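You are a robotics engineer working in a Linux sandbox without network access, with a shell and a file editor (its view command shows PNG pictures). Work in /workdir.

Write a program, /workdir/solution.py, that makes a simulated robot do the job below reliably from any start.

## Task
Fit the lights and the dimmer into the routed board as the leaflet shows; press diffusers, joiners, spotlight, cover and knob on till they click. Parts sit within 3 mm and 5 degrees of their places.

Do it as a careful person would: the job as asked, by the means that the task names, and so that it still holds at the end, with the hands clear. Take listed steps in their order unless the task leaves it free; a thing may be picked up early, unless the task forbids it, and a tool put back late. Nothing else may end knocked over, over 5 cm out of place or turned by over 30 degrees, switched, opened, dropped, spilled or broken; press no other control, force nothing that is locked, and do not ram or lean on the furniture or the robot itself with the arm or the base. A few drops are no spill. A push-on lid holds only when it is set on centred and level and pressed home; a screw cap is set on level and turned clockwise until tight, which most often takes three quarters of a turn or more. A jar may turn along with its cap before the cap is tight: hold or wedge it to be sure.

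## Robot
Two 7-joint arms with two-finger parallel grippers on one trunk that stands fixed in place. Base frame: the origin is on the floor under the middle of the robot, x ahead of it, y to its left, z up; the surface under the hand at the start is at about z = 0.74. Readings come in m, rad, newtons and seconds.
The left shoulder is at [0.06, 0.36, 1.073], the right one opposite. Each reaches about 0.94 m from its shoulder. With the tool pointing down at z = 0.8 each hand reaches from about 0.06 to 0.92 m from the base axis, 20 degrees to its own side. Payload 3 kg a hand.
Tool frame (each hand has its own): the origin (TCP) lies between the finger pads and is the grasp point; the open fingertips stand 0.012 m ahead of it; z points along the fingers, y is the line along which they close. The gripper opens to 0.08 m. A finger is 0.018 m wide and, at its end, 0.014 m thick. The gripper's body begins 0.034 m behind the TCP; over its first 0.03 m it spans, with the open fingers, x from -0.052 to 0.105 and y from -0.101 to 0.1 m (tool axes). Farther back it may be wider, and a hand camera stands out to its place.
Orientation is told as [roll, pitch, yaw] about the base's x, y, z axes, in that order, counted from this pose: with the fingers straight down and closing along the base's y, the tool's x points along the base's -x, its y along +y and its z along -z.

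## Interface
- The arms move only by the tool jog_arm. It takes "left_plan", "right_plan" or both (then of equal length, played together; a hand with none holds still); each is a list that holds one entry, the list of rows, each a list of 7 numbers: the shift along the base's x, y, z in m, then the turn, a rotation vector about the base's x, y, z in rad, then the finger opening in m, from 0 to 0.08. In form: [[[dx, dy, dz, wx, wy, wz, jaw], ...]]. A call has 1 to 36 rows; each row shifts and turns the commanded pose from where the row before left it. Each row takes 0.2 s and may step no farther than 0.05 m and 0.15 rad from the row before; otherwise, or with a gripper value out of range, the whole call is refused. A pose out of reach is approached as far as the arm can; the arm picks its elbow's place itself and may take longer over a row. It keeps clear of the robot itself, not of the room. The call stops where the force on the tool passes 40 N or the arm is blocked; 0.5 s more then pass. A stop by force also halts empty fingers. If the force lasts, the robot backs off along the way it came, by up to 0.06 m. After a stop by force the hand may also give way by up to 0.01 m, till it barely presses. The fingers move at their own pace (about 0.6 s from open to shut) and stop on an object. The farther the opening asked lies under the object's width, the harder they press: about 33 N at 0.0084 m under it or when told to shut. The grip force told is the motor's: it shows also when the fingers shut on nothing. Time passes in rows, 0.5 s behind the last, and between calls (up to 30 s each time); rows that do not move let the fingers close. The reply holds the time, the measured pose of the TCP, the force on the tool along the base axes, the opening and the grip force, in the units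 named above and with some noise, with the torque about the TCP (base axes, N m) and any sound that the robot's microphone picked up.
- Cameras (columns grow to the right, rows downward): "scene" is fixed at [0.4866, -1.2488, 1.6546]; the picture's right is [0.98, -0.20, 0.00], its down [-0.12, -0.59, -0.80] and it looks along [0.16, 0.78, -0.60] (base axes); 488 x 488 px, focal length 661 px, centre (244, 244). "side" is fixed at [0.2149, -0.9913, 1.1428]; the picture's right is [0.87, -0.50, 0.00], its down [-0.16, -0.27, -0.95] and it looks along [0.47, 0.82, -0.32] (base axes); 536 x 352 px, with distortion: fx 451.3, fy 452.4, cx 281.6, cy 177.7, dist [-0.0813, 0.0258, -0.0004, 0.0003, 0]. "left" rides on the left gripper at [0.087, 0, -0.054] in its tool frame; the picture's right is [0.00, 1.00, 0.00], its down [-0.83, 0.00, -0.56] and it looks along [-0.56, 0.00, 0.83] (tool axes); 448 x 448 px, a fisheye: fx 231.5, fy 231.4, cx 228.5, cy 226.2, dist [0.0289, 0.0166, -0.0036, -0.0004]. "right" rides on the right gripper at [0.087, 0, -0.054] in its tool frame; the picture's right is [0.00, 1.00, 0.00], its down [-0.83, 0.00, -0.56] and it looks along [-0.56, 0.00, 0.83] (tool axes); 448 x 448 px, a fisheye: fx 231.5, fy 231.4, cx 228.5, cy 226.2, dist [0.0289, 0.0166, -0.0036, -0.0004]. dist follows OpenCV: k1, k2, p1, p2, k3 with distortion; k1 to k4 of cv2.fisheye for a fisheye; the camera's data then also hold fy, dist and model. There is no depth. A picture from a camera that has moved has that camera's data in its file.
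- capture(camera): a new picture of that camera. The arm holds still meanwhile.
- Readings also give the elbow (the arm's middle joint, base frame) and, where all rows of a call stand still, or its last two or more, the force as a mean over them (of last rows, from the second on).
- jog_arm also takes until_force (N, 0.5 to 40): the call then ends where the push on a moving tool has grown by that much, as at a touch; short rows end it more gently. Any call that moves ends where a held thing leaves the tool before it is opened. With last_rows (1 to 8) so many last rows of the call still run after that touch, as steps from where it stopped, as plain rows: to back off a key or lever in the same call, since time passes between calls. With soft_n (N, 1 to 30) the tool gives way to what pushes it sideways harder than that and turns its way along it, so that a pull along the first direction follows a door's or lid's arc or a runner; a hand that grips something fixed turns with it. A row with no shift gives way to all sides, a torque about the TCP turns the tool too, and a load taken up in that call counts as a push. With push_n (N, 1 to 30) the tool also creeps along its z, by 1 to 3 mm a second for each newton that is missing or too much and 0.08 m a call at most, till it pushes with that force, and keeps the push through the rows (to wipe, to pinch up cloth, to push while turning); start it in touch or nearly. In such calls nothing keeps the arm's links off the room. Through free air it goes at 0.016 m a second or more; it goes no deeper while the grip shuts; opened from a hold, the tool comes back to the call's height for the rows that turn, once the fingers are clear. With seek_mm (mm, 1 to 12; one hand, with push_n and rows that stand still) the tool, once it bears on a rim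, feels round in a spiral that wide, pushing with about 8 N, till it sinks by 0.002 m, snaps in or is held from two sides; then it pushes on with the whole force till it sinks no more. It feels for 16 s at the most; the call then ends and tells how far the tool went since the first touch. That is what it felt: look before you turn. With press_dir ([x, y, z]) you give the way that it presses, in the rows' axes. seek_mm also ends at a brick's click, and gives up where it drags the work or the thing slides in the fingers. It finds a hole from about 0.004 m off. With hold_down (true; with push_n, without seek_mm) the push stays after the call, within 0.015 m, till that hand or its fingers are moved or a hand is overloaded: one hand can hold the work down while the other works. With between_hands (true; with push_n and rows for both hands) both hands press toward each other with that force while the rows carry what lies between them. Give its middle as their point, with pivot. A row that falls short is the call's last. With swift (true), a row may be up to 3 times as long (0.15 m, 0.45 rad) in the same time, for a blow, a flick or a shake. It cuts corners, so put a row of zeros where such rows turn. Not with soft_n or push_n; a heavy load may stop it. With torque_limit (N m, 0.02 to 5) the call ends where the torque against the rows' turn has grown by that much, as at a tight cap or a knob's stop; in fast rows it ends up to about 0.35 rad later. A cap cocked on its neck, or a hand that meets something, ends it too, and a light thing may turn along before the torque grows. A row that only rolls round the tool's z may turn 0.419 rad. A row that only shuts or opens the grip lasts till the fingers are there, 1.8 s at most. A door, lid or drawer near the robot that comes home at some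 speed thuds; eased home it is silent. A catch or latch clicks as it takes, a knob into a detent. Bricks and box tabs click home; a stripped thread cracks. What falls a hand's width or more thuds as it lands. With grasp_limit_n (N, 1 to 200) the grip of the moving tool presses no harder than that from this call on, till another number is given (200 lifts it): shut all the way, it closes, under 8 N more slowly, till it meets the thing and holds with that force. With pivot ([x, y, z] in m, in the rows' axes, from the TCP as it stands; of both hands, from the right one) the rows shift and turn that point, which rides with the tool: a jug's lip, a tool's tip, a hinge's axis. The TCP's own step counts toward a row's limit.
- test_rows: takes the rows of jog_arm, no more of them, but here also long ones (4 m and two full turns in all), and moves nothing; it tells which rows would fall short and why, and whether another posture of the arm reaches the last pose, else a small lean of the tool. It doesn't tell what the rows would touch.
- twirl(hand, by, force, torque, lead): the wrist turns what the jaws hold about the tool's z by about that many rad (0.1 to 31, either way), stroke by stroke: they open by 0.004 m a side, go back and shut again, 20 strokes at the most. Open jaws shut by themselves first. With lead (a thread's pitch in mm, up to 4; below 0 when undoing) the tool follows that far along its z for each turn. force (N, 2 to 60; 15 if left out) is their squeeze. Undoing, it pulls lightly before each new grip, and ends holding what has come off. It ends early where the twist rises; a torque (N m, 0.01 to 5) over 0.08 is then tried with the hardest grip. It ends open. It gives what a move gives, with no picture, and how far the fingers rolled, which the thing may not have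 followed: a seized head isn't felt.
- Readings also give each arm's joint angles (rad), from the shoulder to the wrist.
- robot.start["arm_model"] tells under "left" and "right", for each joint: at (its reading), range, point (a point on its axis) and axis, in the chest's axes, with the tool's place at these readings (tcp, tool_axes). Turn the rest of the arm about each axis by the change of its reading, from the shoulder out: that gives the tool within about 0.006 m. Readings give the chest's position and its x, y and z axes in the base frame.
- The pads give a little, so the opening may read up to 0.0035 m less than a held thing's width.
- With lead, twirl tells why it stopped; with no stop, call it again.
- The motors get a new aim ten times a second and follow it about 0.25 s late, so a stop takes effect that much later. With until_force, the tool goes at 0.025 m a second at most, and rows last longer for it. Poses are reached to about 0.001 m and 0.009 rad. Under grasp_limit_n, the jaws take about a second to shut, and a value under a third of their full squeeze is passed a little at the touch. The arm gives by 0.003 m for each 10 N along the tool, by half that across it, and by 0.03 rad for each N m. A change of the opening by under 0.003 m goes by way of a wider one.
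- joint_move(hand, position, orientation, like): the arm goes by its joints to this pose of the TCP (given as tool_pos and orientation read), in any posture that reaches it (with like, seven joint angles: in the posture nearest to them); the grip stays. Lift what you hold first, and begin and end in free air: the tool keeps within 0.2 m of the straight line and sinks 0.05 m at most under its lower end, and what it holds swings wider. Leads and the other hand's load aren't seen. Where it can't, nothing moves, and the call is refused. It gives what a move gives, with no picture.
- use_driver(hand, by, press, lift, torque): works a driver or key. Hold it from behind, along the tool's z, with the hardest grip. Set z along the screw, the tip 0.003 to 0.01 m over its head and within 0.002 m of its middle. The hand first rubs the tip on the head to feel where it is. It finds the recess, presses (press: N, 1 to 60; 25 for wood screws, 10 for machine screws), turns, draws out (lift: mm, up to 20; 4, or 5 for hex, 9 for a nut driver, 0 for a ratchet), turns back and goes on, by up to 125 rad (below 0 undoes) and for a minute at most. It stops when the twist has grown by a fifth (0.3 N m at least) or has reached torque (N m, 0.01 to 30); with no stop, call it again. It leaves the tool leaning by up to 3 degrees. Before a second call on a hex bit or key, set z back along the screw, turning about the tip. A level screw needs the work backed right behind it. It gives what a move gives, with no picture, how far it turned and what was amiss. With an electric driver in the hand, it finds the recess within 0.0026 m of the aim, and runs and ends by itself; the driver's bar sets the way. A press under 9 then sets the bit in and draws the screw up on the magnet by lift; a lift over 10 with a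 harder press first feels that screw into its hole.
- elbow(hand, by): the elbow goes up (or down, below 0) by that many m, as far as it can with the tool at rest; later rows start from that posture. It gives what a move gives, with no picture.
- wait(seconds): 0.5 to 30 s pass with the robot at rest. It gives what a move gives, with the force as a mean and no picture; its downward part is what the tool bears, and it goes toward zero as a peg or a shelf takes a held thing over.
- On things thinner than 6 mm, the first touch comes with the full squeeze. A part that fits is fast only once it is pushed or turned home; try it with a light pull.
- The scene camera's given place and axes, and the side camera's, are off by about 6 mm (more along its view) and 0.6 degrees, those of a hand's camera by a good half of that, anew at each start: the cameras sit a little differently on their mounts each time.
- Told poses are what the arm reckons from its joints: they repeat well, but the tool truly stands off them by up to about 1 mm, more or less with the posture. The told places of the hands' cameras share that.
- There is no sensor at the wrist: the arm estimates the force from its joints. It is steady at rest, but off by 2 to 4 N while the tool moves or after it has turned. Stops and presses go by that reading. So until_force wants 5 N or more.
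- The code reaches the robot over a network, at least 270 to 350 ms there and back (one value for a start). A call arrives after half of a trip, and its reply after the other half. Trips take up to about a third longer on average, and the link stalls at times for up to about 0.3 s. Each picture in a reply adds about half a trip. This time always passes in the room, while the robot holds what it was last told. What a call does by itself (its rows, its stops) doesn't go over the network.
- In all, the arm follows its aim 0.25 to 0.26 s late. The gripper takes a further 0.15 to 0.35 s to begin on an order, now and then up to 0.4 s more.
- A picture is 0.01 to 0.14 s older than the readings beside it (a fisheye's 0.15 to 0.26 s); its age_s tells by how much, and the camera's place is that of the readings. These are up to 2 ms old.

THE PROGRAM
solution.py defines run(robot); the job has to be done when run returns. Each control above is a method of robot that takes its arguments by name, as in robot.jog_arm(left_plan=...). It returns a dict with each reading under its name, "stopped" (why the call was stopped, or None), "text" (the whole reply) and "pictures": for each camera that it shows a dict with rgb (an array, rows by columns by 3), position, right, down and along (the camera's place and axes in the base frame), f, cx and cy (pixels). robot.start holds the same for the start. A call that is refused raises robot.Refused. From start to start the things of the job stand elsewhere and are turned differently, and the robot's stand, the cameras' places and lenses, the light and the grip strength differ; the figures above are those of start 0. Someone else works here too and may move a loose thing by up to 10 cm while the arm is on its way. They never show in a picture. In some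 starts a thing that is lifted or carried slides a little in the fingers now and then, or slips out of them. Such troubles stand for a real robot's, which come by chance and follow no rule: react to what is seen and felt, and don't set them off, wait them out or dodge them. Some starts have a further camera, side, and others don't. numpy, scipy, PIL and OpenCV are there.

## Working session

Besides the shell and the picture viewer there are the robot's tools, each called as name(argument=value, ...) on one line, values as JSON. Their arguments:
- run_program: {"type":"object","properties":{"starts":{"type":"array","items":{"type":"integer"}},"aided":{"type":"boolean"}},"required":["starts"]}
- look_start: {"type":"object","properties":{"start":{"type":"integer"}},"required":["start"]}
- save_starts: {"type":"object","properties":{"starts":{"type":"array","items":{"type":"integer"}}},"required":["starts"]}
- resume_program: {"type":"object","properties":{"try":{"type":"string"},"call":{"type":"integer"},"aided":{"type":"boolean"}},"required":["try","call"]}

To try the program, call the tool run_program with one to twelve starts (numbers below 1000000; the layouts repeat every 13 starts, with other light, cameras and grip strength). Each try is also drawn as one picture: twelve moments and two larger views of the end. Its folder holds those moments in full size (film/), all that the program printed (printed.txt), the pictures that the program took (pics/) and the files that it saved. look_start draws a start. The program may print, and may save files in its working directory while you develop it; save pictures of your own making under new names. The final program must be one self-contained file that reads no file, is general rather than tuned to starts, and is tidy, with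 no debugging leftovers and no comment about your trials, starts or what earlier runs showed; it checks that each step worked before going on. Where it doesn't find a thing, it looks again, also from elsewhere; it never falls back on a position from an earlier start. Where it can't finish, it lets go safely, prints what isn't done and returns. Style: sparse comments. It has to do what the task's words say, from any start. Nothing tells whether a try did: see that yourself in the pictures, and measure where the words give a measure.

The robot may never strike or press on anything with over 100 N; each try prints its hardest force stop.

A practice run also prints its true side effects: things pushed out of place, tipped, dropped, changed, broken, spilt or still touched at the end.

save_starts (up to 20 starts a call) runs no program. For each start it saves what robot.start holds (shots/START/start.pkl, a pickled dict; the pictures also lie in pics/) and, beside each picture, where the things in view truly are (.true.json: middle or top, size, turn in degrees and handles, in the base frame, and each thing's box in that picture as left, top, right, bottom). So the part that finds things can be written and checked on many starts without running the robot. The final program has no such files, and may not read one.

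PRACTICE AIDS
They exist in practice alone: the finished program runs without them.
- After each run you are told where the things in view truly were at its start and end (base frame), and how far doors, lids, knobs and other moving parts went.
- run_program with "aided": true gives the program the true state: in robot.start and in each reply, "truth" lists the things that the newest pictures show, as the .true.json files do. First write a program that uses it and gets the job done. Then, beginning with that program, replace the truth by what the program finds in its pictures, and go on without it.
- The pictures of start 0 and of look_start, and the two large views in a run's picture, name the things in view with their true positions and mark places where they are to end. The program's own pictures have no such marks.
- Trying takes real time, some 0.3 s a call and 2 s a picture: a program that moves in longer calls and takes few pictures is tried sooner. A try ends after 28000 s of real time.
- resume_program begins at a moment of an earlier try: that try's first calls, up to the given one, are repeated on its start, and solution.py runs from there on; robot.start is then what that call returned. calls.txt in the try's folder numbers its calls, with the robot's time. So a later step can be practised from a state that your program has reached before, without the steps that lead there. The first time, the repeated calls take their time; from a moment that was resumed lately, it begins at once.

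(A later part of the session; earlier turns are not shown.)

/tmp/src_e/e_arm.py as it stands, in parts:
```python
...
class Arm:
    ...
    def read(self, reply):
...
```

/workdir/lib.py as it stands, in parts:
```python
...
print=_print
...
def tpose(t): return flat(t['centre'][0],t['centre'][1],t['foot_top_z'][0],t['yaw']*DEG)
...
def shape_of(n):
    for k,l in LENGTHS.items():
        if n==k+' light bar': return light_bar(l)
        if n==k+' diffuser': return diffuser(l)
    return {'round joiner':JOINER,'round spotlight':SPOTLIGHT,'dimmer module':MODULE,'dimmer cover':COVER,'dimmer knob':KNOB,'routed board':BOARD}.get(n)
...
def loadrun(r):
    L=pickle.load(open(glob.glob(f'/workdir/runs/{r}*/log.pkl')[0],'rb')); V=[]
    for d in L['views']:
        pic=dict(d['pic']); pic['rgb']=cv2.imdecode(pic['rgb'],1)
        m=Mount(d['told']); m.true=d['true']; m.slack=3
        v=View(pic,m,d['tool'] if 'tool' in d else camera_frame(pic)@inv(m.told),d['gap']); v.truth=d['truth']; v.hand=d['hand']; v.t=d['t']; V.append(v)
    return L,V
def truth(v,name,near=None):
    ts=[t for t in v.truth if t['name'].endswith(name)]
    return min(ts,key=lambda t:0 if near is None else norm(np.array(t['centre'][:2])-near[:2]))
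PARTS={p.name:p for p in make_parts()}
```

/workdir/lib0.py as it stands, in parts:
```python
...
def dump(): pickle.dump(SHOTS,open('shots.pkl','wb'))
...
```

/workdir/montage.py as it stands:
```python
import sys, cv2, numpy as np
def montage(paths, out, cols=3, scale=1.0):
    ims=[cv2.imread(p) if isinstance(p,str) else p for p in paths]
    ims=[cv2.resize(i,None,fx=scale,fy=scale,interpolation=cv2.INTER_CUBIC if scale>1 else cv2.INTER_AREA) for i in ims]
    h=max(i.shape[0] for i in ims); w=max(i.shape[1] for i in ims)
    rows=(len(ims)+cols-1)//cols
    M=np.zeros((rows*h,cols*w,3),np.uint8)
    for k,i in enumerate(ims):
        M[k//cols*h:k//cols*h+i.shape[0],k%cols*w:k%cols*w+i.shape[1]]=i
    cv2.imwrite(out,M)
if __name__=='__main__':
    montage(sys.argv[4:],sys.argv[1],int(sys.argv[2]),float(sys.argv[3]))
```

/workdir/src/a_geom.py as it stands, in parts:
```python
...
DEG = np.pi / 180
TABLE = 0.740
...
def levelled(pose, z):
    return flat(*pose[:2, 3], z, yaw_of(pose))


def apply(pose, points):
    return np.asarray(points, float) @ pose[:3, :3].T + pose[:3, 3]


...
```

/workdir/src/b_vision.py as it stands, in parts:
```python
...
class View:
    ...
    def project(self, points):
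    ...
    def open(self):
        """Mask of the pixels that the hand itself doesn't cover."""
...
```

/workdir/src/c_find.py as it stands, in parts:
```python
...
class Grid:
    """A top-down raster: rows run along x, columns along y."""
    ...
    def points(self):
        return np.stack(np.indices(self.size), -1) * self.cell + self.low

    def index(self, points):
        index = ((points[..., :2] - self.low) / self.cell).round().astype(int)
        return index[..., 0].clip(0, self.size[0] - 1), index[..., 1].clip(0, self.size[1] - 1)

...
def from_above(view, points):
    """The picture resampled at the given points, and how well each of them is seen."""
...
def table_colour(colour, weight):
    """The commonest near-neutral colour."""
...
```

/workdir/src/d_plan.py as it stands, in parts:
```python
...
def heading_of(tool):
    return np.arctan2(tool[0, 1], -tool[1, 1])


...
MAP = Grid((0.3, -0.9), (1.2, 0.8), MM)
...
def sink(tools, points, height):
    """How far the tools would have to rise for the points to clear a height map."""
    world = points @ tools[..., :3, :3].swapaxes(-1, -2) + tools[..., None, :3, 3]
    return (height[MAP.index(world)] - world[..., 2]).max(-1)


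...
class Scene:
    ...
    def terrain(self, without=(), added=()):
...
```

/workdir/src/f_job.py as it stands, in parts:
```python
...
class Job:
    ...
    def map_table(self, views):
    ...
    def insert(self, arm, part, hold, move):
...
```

```bash
cd /workdir; awk '$1>306 && $1<372' runs/032_start60/log.txt | cut -c1-150; cat > a_.py <<'E'
from lib import *
L,V=loadrun('032_start60')
ims=[]
for k in (35,44,45,46,70,71,192,193,194,195,138,213):
    im=V[k].rgb[:,:,::-1].astype(np.uint8).copy(); p=V[k].project(np.array([0.67,0.403,0.756])); cv2.circle(im,tuple(p.clip(-999,999).astype(int).tolist()),3,(0,255,0),1); cv2.putText(im,str(k),(5,30),0,1,(0,255,255),2); ims.append(im)
    print(k,V[k].tool[:3,3].round(3).tolist(),V[k].tool[:3,2],heading_of(V[k].tool)/DEG)
montage(ims,'v/a.png',4,1)
print({t['name']:(t['centre'],t['size'],t['yaw']) for v in V[190:196] for t in v.truth if not shape_of(t['name'])})
E
python a_.py; rm a_.py
```

```text
 308.7   v40 lying medium light bar sup 0.71 ev 156 at [0.681, 0.073, 0.766] levels [0.754, 0.764, 0.754] truth d [ 0.   0.8 -0.6] tilt 6/6
 324.3      blob short light bar [0.56, 0.374] sup 0.51 ev 8 True
 324.3      blob short light bar [0.648, 0.392] sup 0.28 ev -3 False
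 324.3      blob short light bar [0.63, 0.392] sup 0.38 ev 1 True
 324.3      blob short light bar [0.806, 0.404] sup 0.42 ev 4 True
 324.3      blob short light bar [0.644, 0.368] sup 0.34 ev -0 False
 324.3      blob short light bar [0.576, 0.2] sup 0.12 ev -8 False
 324.3      blob short light bar [0.628, 0.374] sup 0.32 ev -1 False
 324.3      blob short light bar [0.552, 0.402] sup 0.60 ev 8 False
 329.7      blob short light bar [0.63, 0.398] sup 0.39 ev 2 True
 329.7      blob short light bar [0.584, 0.096] sup 0.61 ev 11 True
 329.7      blob short light bar [0.63, 0.414] sup 0.35 ev 0 True
 329.7      blob short light bar [0.666, 0.408] sup 0.74 ev 38 True
 329.7      blob short light bar [0.644, 0.368] sup 0.40 ev 2 True
 329.7      blob short light bar [0.736, 0.398] sup 0.42 ev 4 True
 329.7      blob short light bar [0.646, 0.422] sup 0.37 ev 1 False
 329.7      blob short light bar [0.622, 0.376] sup 0.26 ev -4 False
 336.4      blob short light bar [0.722, 0.276] sup 0.15 ev -9 False
 336.4      blob short light bar [0.732, 0.188] sup 0.22 ev -6 False
 336.4      blob short light bar [0.704, 0.246] sup 0.22 ev -3 False
 336.4      blob short light bar [0.736, 0.246] sup 0.18 ev -4 False
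 342.7   v47 confirm medium light bar q 0.69 seen 1.00 at [0.6818, 0.0723, 0.7584] yaw 176.9 truth d [-0.   0.4 -0.6] tilt 6/6
 342.7      blob short light bar [0.58, 0.106] sup 0.62 ev 22 True
 342.7      blob short light bar [0.6, 0.106] sup 0.37 ev 1 True
 342.7      blob short light bar [0.584, 0.168] sup 0.14 ev -10 False
 342.7      blob short light bar [0.564, 0.11] sup 0.24 ev -6 False
 342.7      blob short light bar [0.636, -0.006] sup 0.53 ev 14 False
 342.7      blob short light bar [0.596, 0.124] sup 0.46 ev 8 False
 342.7      blob short light bar [0.628, -0.03] sup 0.44 ev 4 False
 342.7      blob short light bar [0.66, -0.01] sup 0.36 ev 0 False
 370.9   v48 lying short light bar sup 0.43 ev 21 at [0.583, 0.09, 0.762] levels [0.764, 0.74] truth d [ -87.4 -312.2   13.8] tilt 0/130
35 [0.791, 0.313, 0.801] [-0.05 -0.34 -0.94] -98.2213503575028
44 [0.685, 0.402, 0.892] [ 0.   -0.01 -1.  ] 179.88403332943133
45 [0.646, 0.29, 0.893] [-0.  0. -1.] -179.88655436305754
46 [0.829, 0.298, 0.893] [ 0.18 -0.   -0.98] 179.9699036810578
70 [0.866, -0.635, 0.917] [ 0.34 -0.   -0.94] 179.9014972290325
71 [0.858, -0.533, 0.917] [ 0.31 -0.55 -0.77] -60.20521392782753
192 [0.863, -0.618, 0.848] [ 0.34 -0.   -0.94] 179.8464383095659
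193 [0.856, -0.514, 0.829] [ 0.32 -0.56 -0.77] -59.846365109236956
194 [0.866, -0.607, 0.829] [ 0.33 -0.09 -0.94] -14.988155002322921
195 [0.826, -0.687, 0.834] [ 0.58  0.3  -0.76] 30.064193431732583
138 [0.541, 0.3, 0.81] [ 0.32  0.55 -0.77] 60.08471495170922
213 [0.824, 0.296, 0.892] [ 0.04  0.16 -0.99] -104.8662980773225
{'black plug': ([0.658, -0.645, 0.747], [0.014, 0.014, 0.05], 90.0), 'yellow plug': ([0.704, -0.655, 0.747], [0.014, 0.014, 0.05], 90.0), 'red plug': ([0.75, -0.625, 0.747], [0.014, 0.014, 0.05], 90.0)}
```

View /workdir/v/a.png

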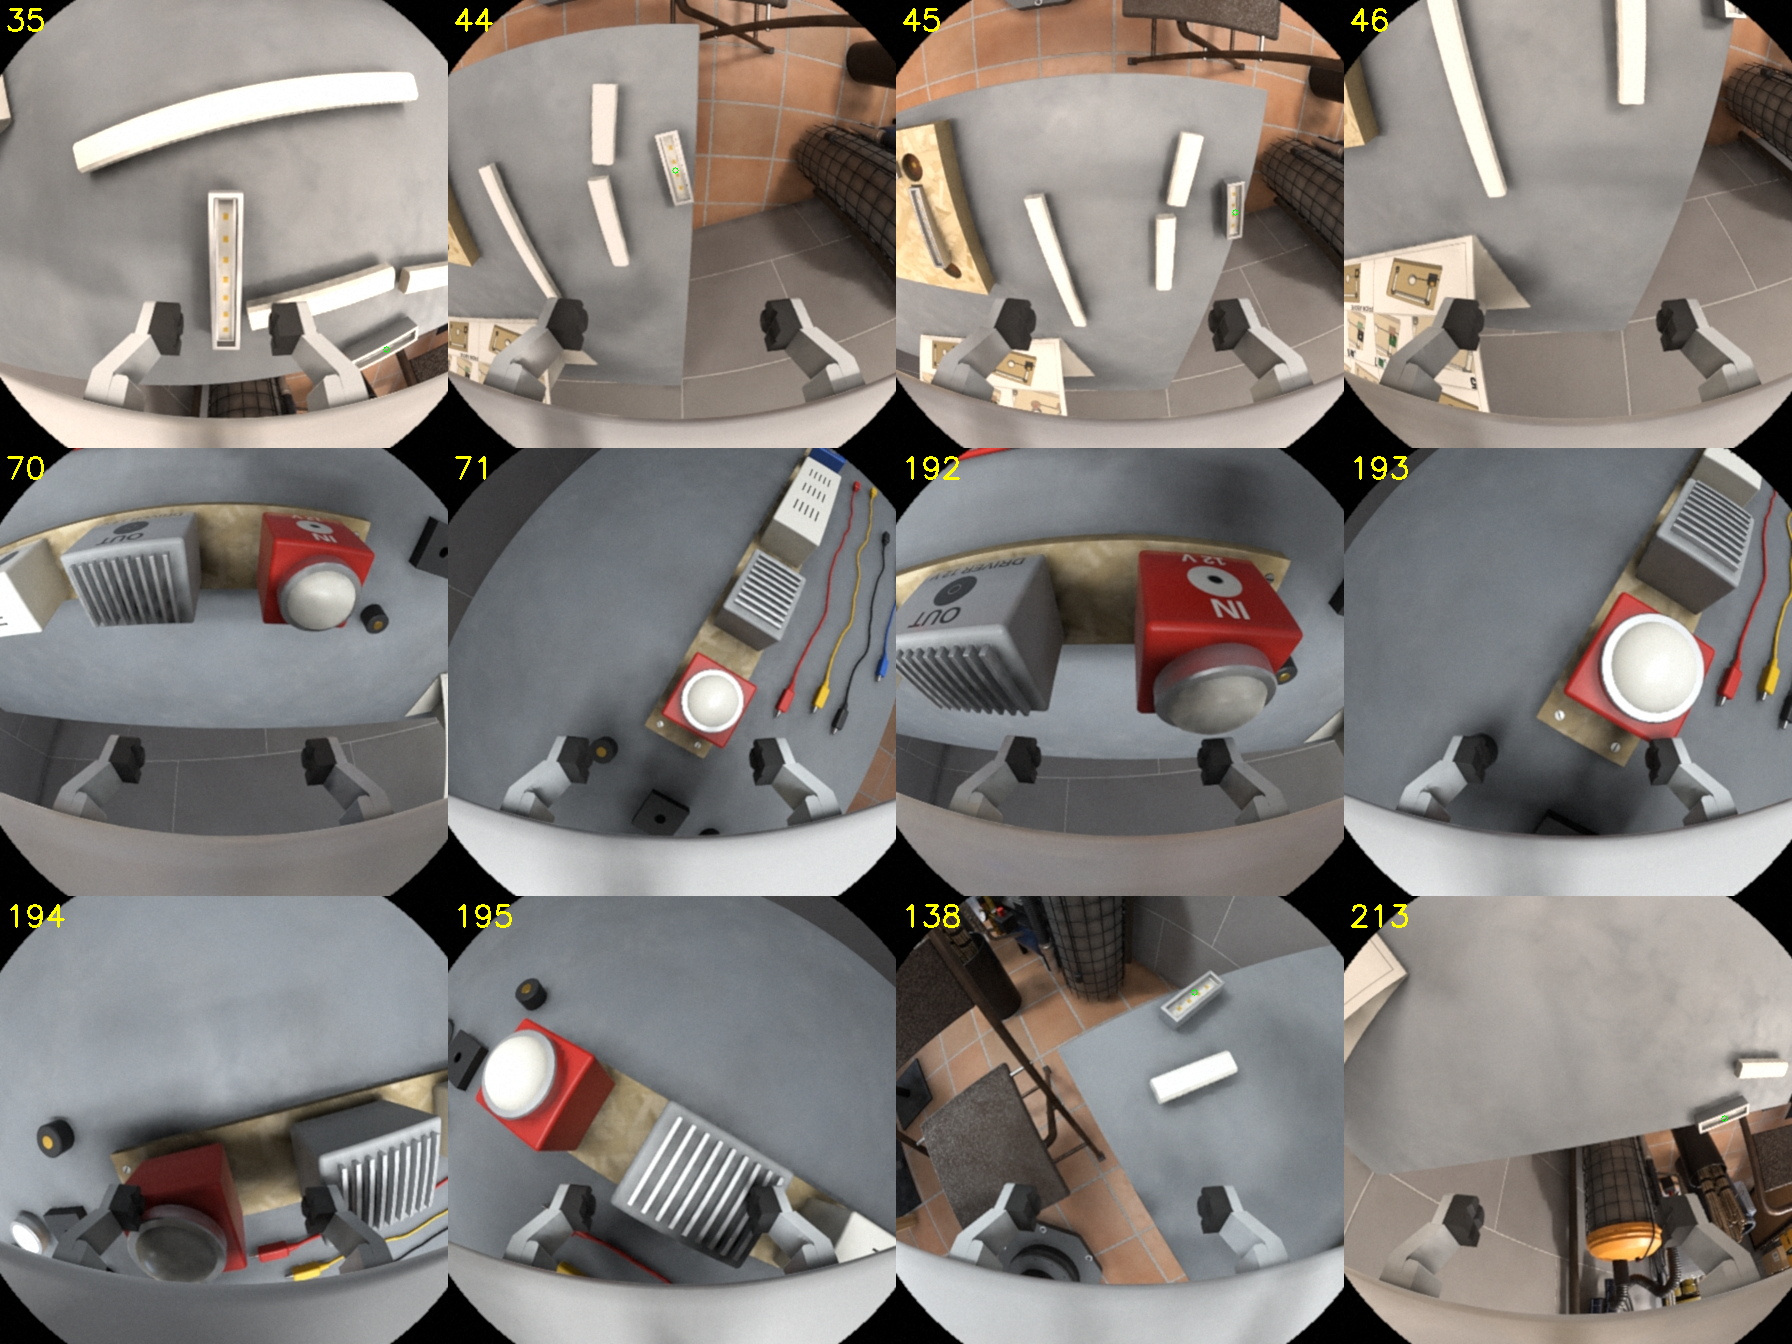

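```bash
cd /workdir; cat t5.py | head -40; cat > /tmp/rig.py <<'E'
import sys; sys.path.insert(0,'/workdir')
from lib import *
ims=[]
for r in sys.argv[1:]:
    L,V=loadrun(r); vs=V[:12]
    last={v.hand:v.mount.true for v in V}
    for v in vs: v.mount.true=last[v.hand]
    board=levelled(tpose(truth(vs[1],'board')),TABLE)
    job=Job.__new__(Job); job.scene=Scene([]); job.scene.board=board; job.map_table(vs)
    g=Grid((0.6,-0.9),(1.1,-0.3),0.0012)
    acc=0;tw=1e-9
    for v in vs:
        c,w=from_above(v,np.dstack([g.points(),np.full(g.size,0.752)])); acc=acc+c*w[...,None]; tw=tw+w
    im=(acc/tw[...,None]).clip(0,255).astype(np.uint8)[:,:,::-1].copy()
    f=(job.scene.fixed>TABLE+0.1)[MAP.index(g.points())]
    im[cv2.morphologyEx(f.astype(np.uint8),cv2.MORPH_GRADIENT,np.ones((3,3),np.uint8))>0]=(0,255,0)
    for x in np.arange(.6,1.1,.1): im[g.index(np.array([x,0]))[0],::4]=(255,255,0)
    for y in np.arange(-.9,-.3,.1): im[::4,g.index(np.array([0,y]))[1]]=(255,255,0)
    im=im[::-1,::-1].copy(); cv2.putText(im,r,(5,30),0,.8,(0,255,255),2); ims.append(im)
montage(ims,'/workdir/v/a.png',3,1)
E
python /tmp/rig.py 032_start60 032_start64 032_start65 032_start66 022_start56 022_start57
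```

```text
from lib import *
import sys
for s in map(int,sys.argv[1:]):
    S,M,V,T=survey(s); b=tpose([t for t in T if 'board' in t['name']][0])
    for h in M: B=calibrate(M[h],V[h][1:],b)
    B=levelled(B,TABLE); vs=V['left'][1:]+V['right'][1:]; g=OVERVIEW
    m=colour_maps(vs,g,B); lf=find_leaflet(m,g,B); top=table_top(m,g,B)
    m['open']*=cv2.dilate(top.astype(np.uint8),disc(0.02,g))*~g.footprint(apply(B,BOARD.hull),0.004)
    sc=Scene([]); sc.add_leaflet(lf); m['open']*=(sc.fixed<TABLE+.001)[MAP.index(g.points())]
    OUT.clear(); ps=make_parts(); 
    find_parts(ps,vs,m,g,B); print()
    err=[min(norm(p.pose[:2,3]-t['centre'][:2]) for t in T if t['name'].endswith(p.name))*1e3 if p.pose is not None else 99 for p in ps]
    print(s,'leaflet',lf[:2,3].round(3).tolist(),'%.0f'%(yaw_of(lf)/DEG),'maxerr %.1f'%max(err),[p.name for p,e in zip(ps,err) if e>2])
long light bar 0.67; long diffuser 0.71; medium light bar 0.8; medium diffuser 0.71; short light bar 0.76; short diffuser 0.6; spotlight 0.94; dimmer cover 0.7; dimmer module 0.74; joiner 0.81; joiner 0.72; joiner 0.72; dimmer knob 0.78; long light bar 0.74; long diffuser 0.67; medium light bar 0.71; medium diffuser 0.63; short light bar 0.81; short diffuser 0.66; spotlight 0.88; dimmer cover 0.8; dimmer module 0.78; joiner 0.85; joiner 0.81; joiner 0.73; dimmer knob 0.84; long light bar 0.73; long diffuser 0.74; medium light bar 0.81; medium diffuser 0.81; short light bar 0.81; short diffuser 0.86; spotlight 0.82; dimmer cover 0.66; dimmer module 0.64; joiner 0.82; joiner 0.77; joiner 0.71; dimmer knob 0.82; long light bar 0.77; long diffuser 0.69; medium light bar 0.85; medium diffuser 0.68; short light bar 0.78; short diffuser 0.59; spotlight 0.8; dimmer cover 0.91; dimmer module 0.8; joiner 0.82; joiner 0.77;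 joiner 0.75; dimmer knob 0.71; long light bar 0.78; long diffuser 0.76; medium light bar 0.81; medium diffuser 0.61; short light bar 0.82; short diffuser 0.75; spotlight 0.55; dimmer cover 0.45; dimmer module 0.59; joiner 0.51; joiner 0.5; joiner 0.43; dimmer knob 0.49; long light bar 0.78; long diffuser 0.61; medium light bar 0.72; medium diffuser 0.77; short light bar 0.8; short diffuser 0.75; spotlight 0.69; dimmer cover 0.46; dimmer module 0.55; joiner 0.53; joiner 0.59; joiner 0.53; dimmer knob 0.53; 
```

View /workdir/v/a.png

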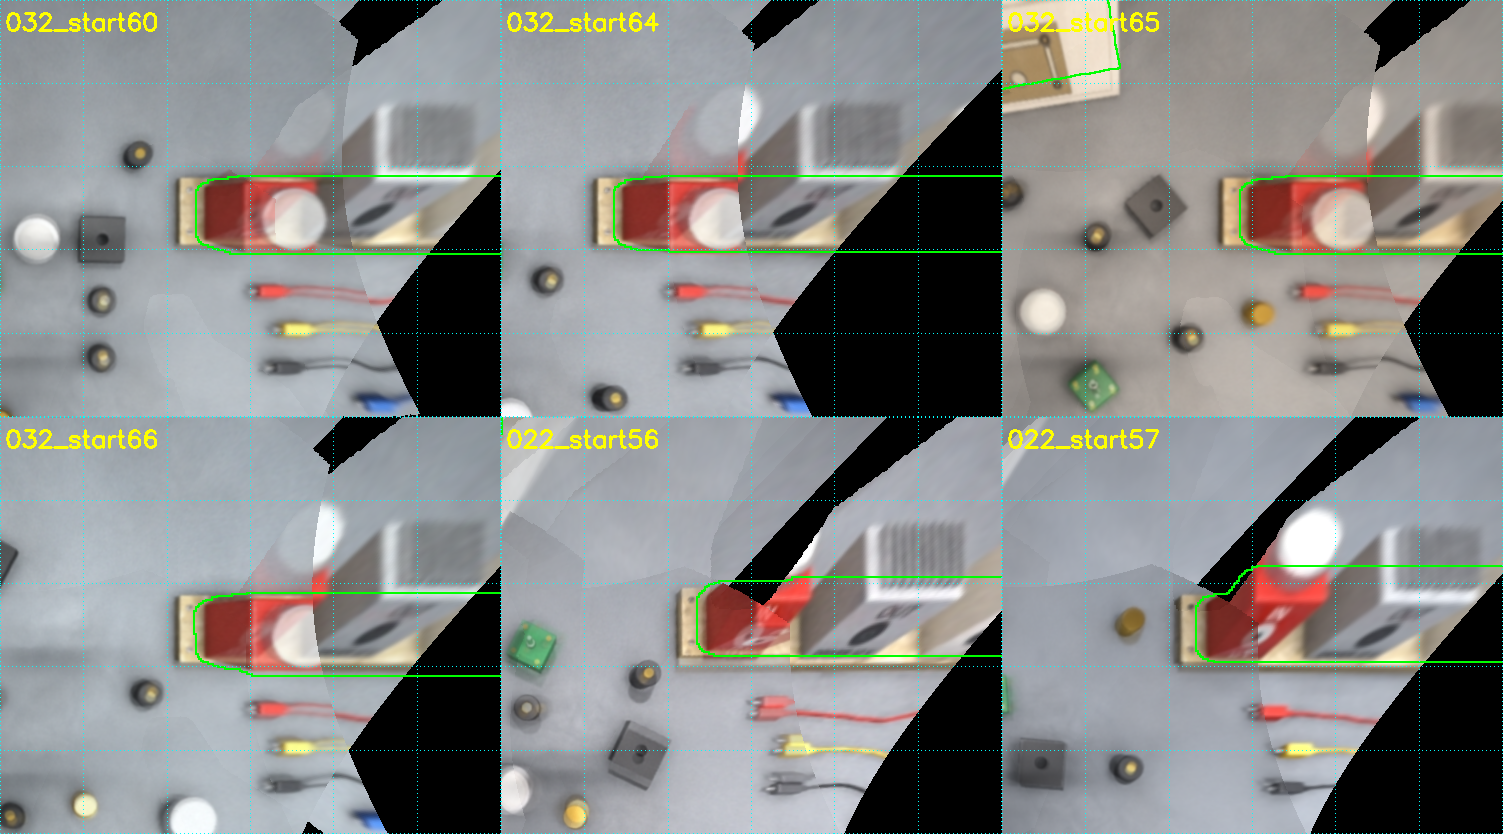

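```bash
cd /workdir; cat > /tmp/st.py <<'E'
import sys; sys.path.insert(0,'/workdir')
from lib import *
rows=[]
for f in sorted(glob.glob('/workdir/runs/0[123][0-9]_*/log.pkl')):
    r=f.split('/')[3]
    if int(r[:3])<19: continue
    L,V=loadrun(r)
    import re
    sups=[(int(m[1]),float(m[2]),float(m[3])) for m in re.finditer(r'v(\d+) lying .* sup (\S+) ev (\S+) at',open(f[:-3]+'txt').read())]
    for d,(i,sup,ev) in zip(L['lost'],sups):
        if ev<=0 or 'masks' not in d: continue
        vs=[V[i] for i in d['views']]; p=PARTS[d['name']]
        for v,m in zip(vs,d['masks']): v.masks={3:cv2.imdecode(m,0)}
        c=apply(d['pose'],p.shape.middle)
        ts=[t for v in vs for t in v.truth or [] if t['name'].endswith(d['name'])]
        err=min([norm(np.array(t['centre'][:2])-c[:2]) for t in ts],default=1)
        inner = apply(d['pose'], 0.4 * p.shape.middle + 0.6 * p.shape.skin)
        S=np.vstack([np.log(col / table_colour(v.rgb + 4, v.open))[w > 0] for v in vs for col, w in [from_above(v, inner[None])]])
        h=np.median(S-S[:,1:2],0)
        sc=Scene([]); bt=[t for v in V[:d['views'][-1]+1] for t in v.truth or [] if 'board' in t['name']][-1]; sc.board=levelled(tpose(bt),TABLE)
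        pen=sink(np.eye(4),inner,sc.terrain().height)
        rows.append((err<0.012,d['name'],sup,ev,round(float(np.ptp(h)),2),round(float(np.median(S)),2),round(pen*1e3,1),r))
pickle.dump(rows,open('/tmp/st.pkl','wb'))
T=[r for r in rows if r[0]]; print(len(T))
for r in sorted(T,key=lambda r:r[2])[:14]: print(r)
print('pen',sorted(r[6] for r in T)[-8:])
print('white hue',sorted(r[4] for r in T if PARTS[r[1]].colours==('white',))[-8:],'level',sorted(r[5] for r in T if PARTS[r[1]].colours==('white',))[:8])
print('black hue',sorted(r[4] for r in T if PARTS[r[1]].colours[0]=='black')[-8:],'level',sorted(r[5] for r in T if PARTS[r[1]].colours[0]=='black')[-8:])
for r in rows:
    if not r[0]: print(r)
E
python /tmp/st.py
```

```text
123
(np.True_, 'medium light bar', 0.46, 98.0, 0.06, 0.3, np.float64(-2.5), '022_start58')
(np.True_, 'medium diffuser', 0.48, 104.0, 0.08, 0.44, np.float64(-3.8), '022_start59')
(np.True_, 'long diffuser', 0.49, 160.0, 0.11, 0.5, np.float64(-4.6), '022_start57')
(np.True_, 'medium light bar', 0.49, 92.0, 0.05, 0.01, np.float64(-4.7), '022_start59')
(np.True_, 'short light bar', 0.5, 61.0, 0.04, 0.19, np.float64(-4.3), '022_start59')
(np.True_, 'short diffuser', 0.5, 127.0, 0.06, 0.39, np.float64(-4.7), '022_start59')
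(np.True_, 'medium diffuser', 0.51, 97.0, 0.09, 0.41, np.float64(-3.5), '022_start59')
(np.True_, 'short diffuser', 0.52, 115.0, 0.12, 0.45, np.float64(-2.8), '022_start57')
(np.True_, 'medium diffuser', 0.52, 154.0, 0.08, 0.49, np.float64(-5.1), '022_start59')
(np.True_, 'short diffuser', 0.54, 129.0, 0.11, 0.5, np.float64(-3.2), '022_start57')
(np.True_, 'short diffuser', 0.54, 126.0, 0.07, 0.37, np.float64(-2.6), '022_start59')
(np.True_, 'medium diffuser', 0.55, 187.0, 0.11, 0.41, np.float64(-3.5), '022_start58')
(np.True_, 'short light bar', 0.56, 144.0, 0.06, 0.19, np.float64(-3.1), '022_start59')
(np.True_, 'short diffuser', 0.57, 136.0, 0.09, 0.4, np.float64(-1.4), '022_start59')
pen [np.float64(-2.3), np.float64(-2.3), np.float64(-2.2), np.float64(-2.2), np.float64(-2.1), np.float64(-2.1), np.float64(-1.8), np.float64(-1.4)]
white hue [0.11, 0.11, 0.11, 0.11, 0.11, 0.12, 0.12, 0.12] level [-0.31, -0.11, -0.04, -0.02, -0.02, -0.01, 0.01, 0.02]
black hue [0.08, 0.08, 0.08, 0.08, 0.08, 0.08, 0.11, 0.14] level [-1.02, -0.94, -0.92, -0.91, -0.64, -0.43, -0.42, -0.29]
(np.False_, 'long light bar', 0.43, 25.0, 0.0, -0.49, np.float64(-2.2), '021_start55')
(False, 'long light bar', 0.53, 60.0, 0.04, 0.17, np.float64(-2.4), '021_start55')
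(False, 'long light bar', 0.44, 27.0, 0.01, -0.34, np.float64(-2.7), '021_start55')
(np.False_, 'dimmer cover', 0.4, 27.0, 0.13, 0.12, np.float64(-35.4), '021_start55')
(np.False_, 'joiner', 0.35, 1.0, 0.16, 0.06, np.float64(3.3), '024_start60')
(np.False_, 'short light bar', 0.43, 21.0, 0.31, 0.31, np.float64(9.5), '032_start60')
(np.False_, 'short light bar', 0.43, 20.0, 0.35, 0.12, np.float64(9.0), '032_start60')
(np.False_, 'short light bar', 0.39, 12.0, 0.32, 0.1, np.float64(0.6), '032_start60')
(np.False_, 'short light bar', 0.47, 26.0, 0.33, 0.28, np.float64(13.7), '032_start60')
(np.False_, 'short light bar', 0.37, 4.0, 0.18, -0.12, np.float64(-135.0), '032_start60')
(np.False_, 'short light bar', 0.38, 10.0, 0.39, -0.08, np.float64(0.5), '032_start60')
(np.False_, 'short light bar', 0.38, 7.0, 0.34, 0.26, np.float64(-5.7), '032_start60')
(np.False_, 'short light bar', 0.43, 22.0, 0.35, -0.23, np.float64(1.4), '032_start60')
(np.False_, 'short light bar', 0.54, 51.0, 0.35, -0.16, np.float64(6.1), '032_start60')
(np.False_, 'short light bar', 0.45, 24.0, 0.23, 0.36, np.float64(15.1), '032_start60')
(np.False_, 'short light bar', 0.47, 29.0, 0.19, 0.28, np.float64(15.0), '032_start60')
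(np.False_, 'short light bar', 0.37, 4.0, 0.33, 0.2, np.float64(7.5), '032_start60')
(np.False_, 'short light bar', 0.5, 45.0, 0.59, -0.91, np.float64(-7.8), '032_start60')
(np.False_, 'short light bar', 0.37, 6.0, 0.31, 0.18, np.float64(-3.4), '032_start60')
(np.False_, 'short light bar', 0.5, 18.0, 0.35, 0.08, np.float64(-14.5), '032_start64')
```

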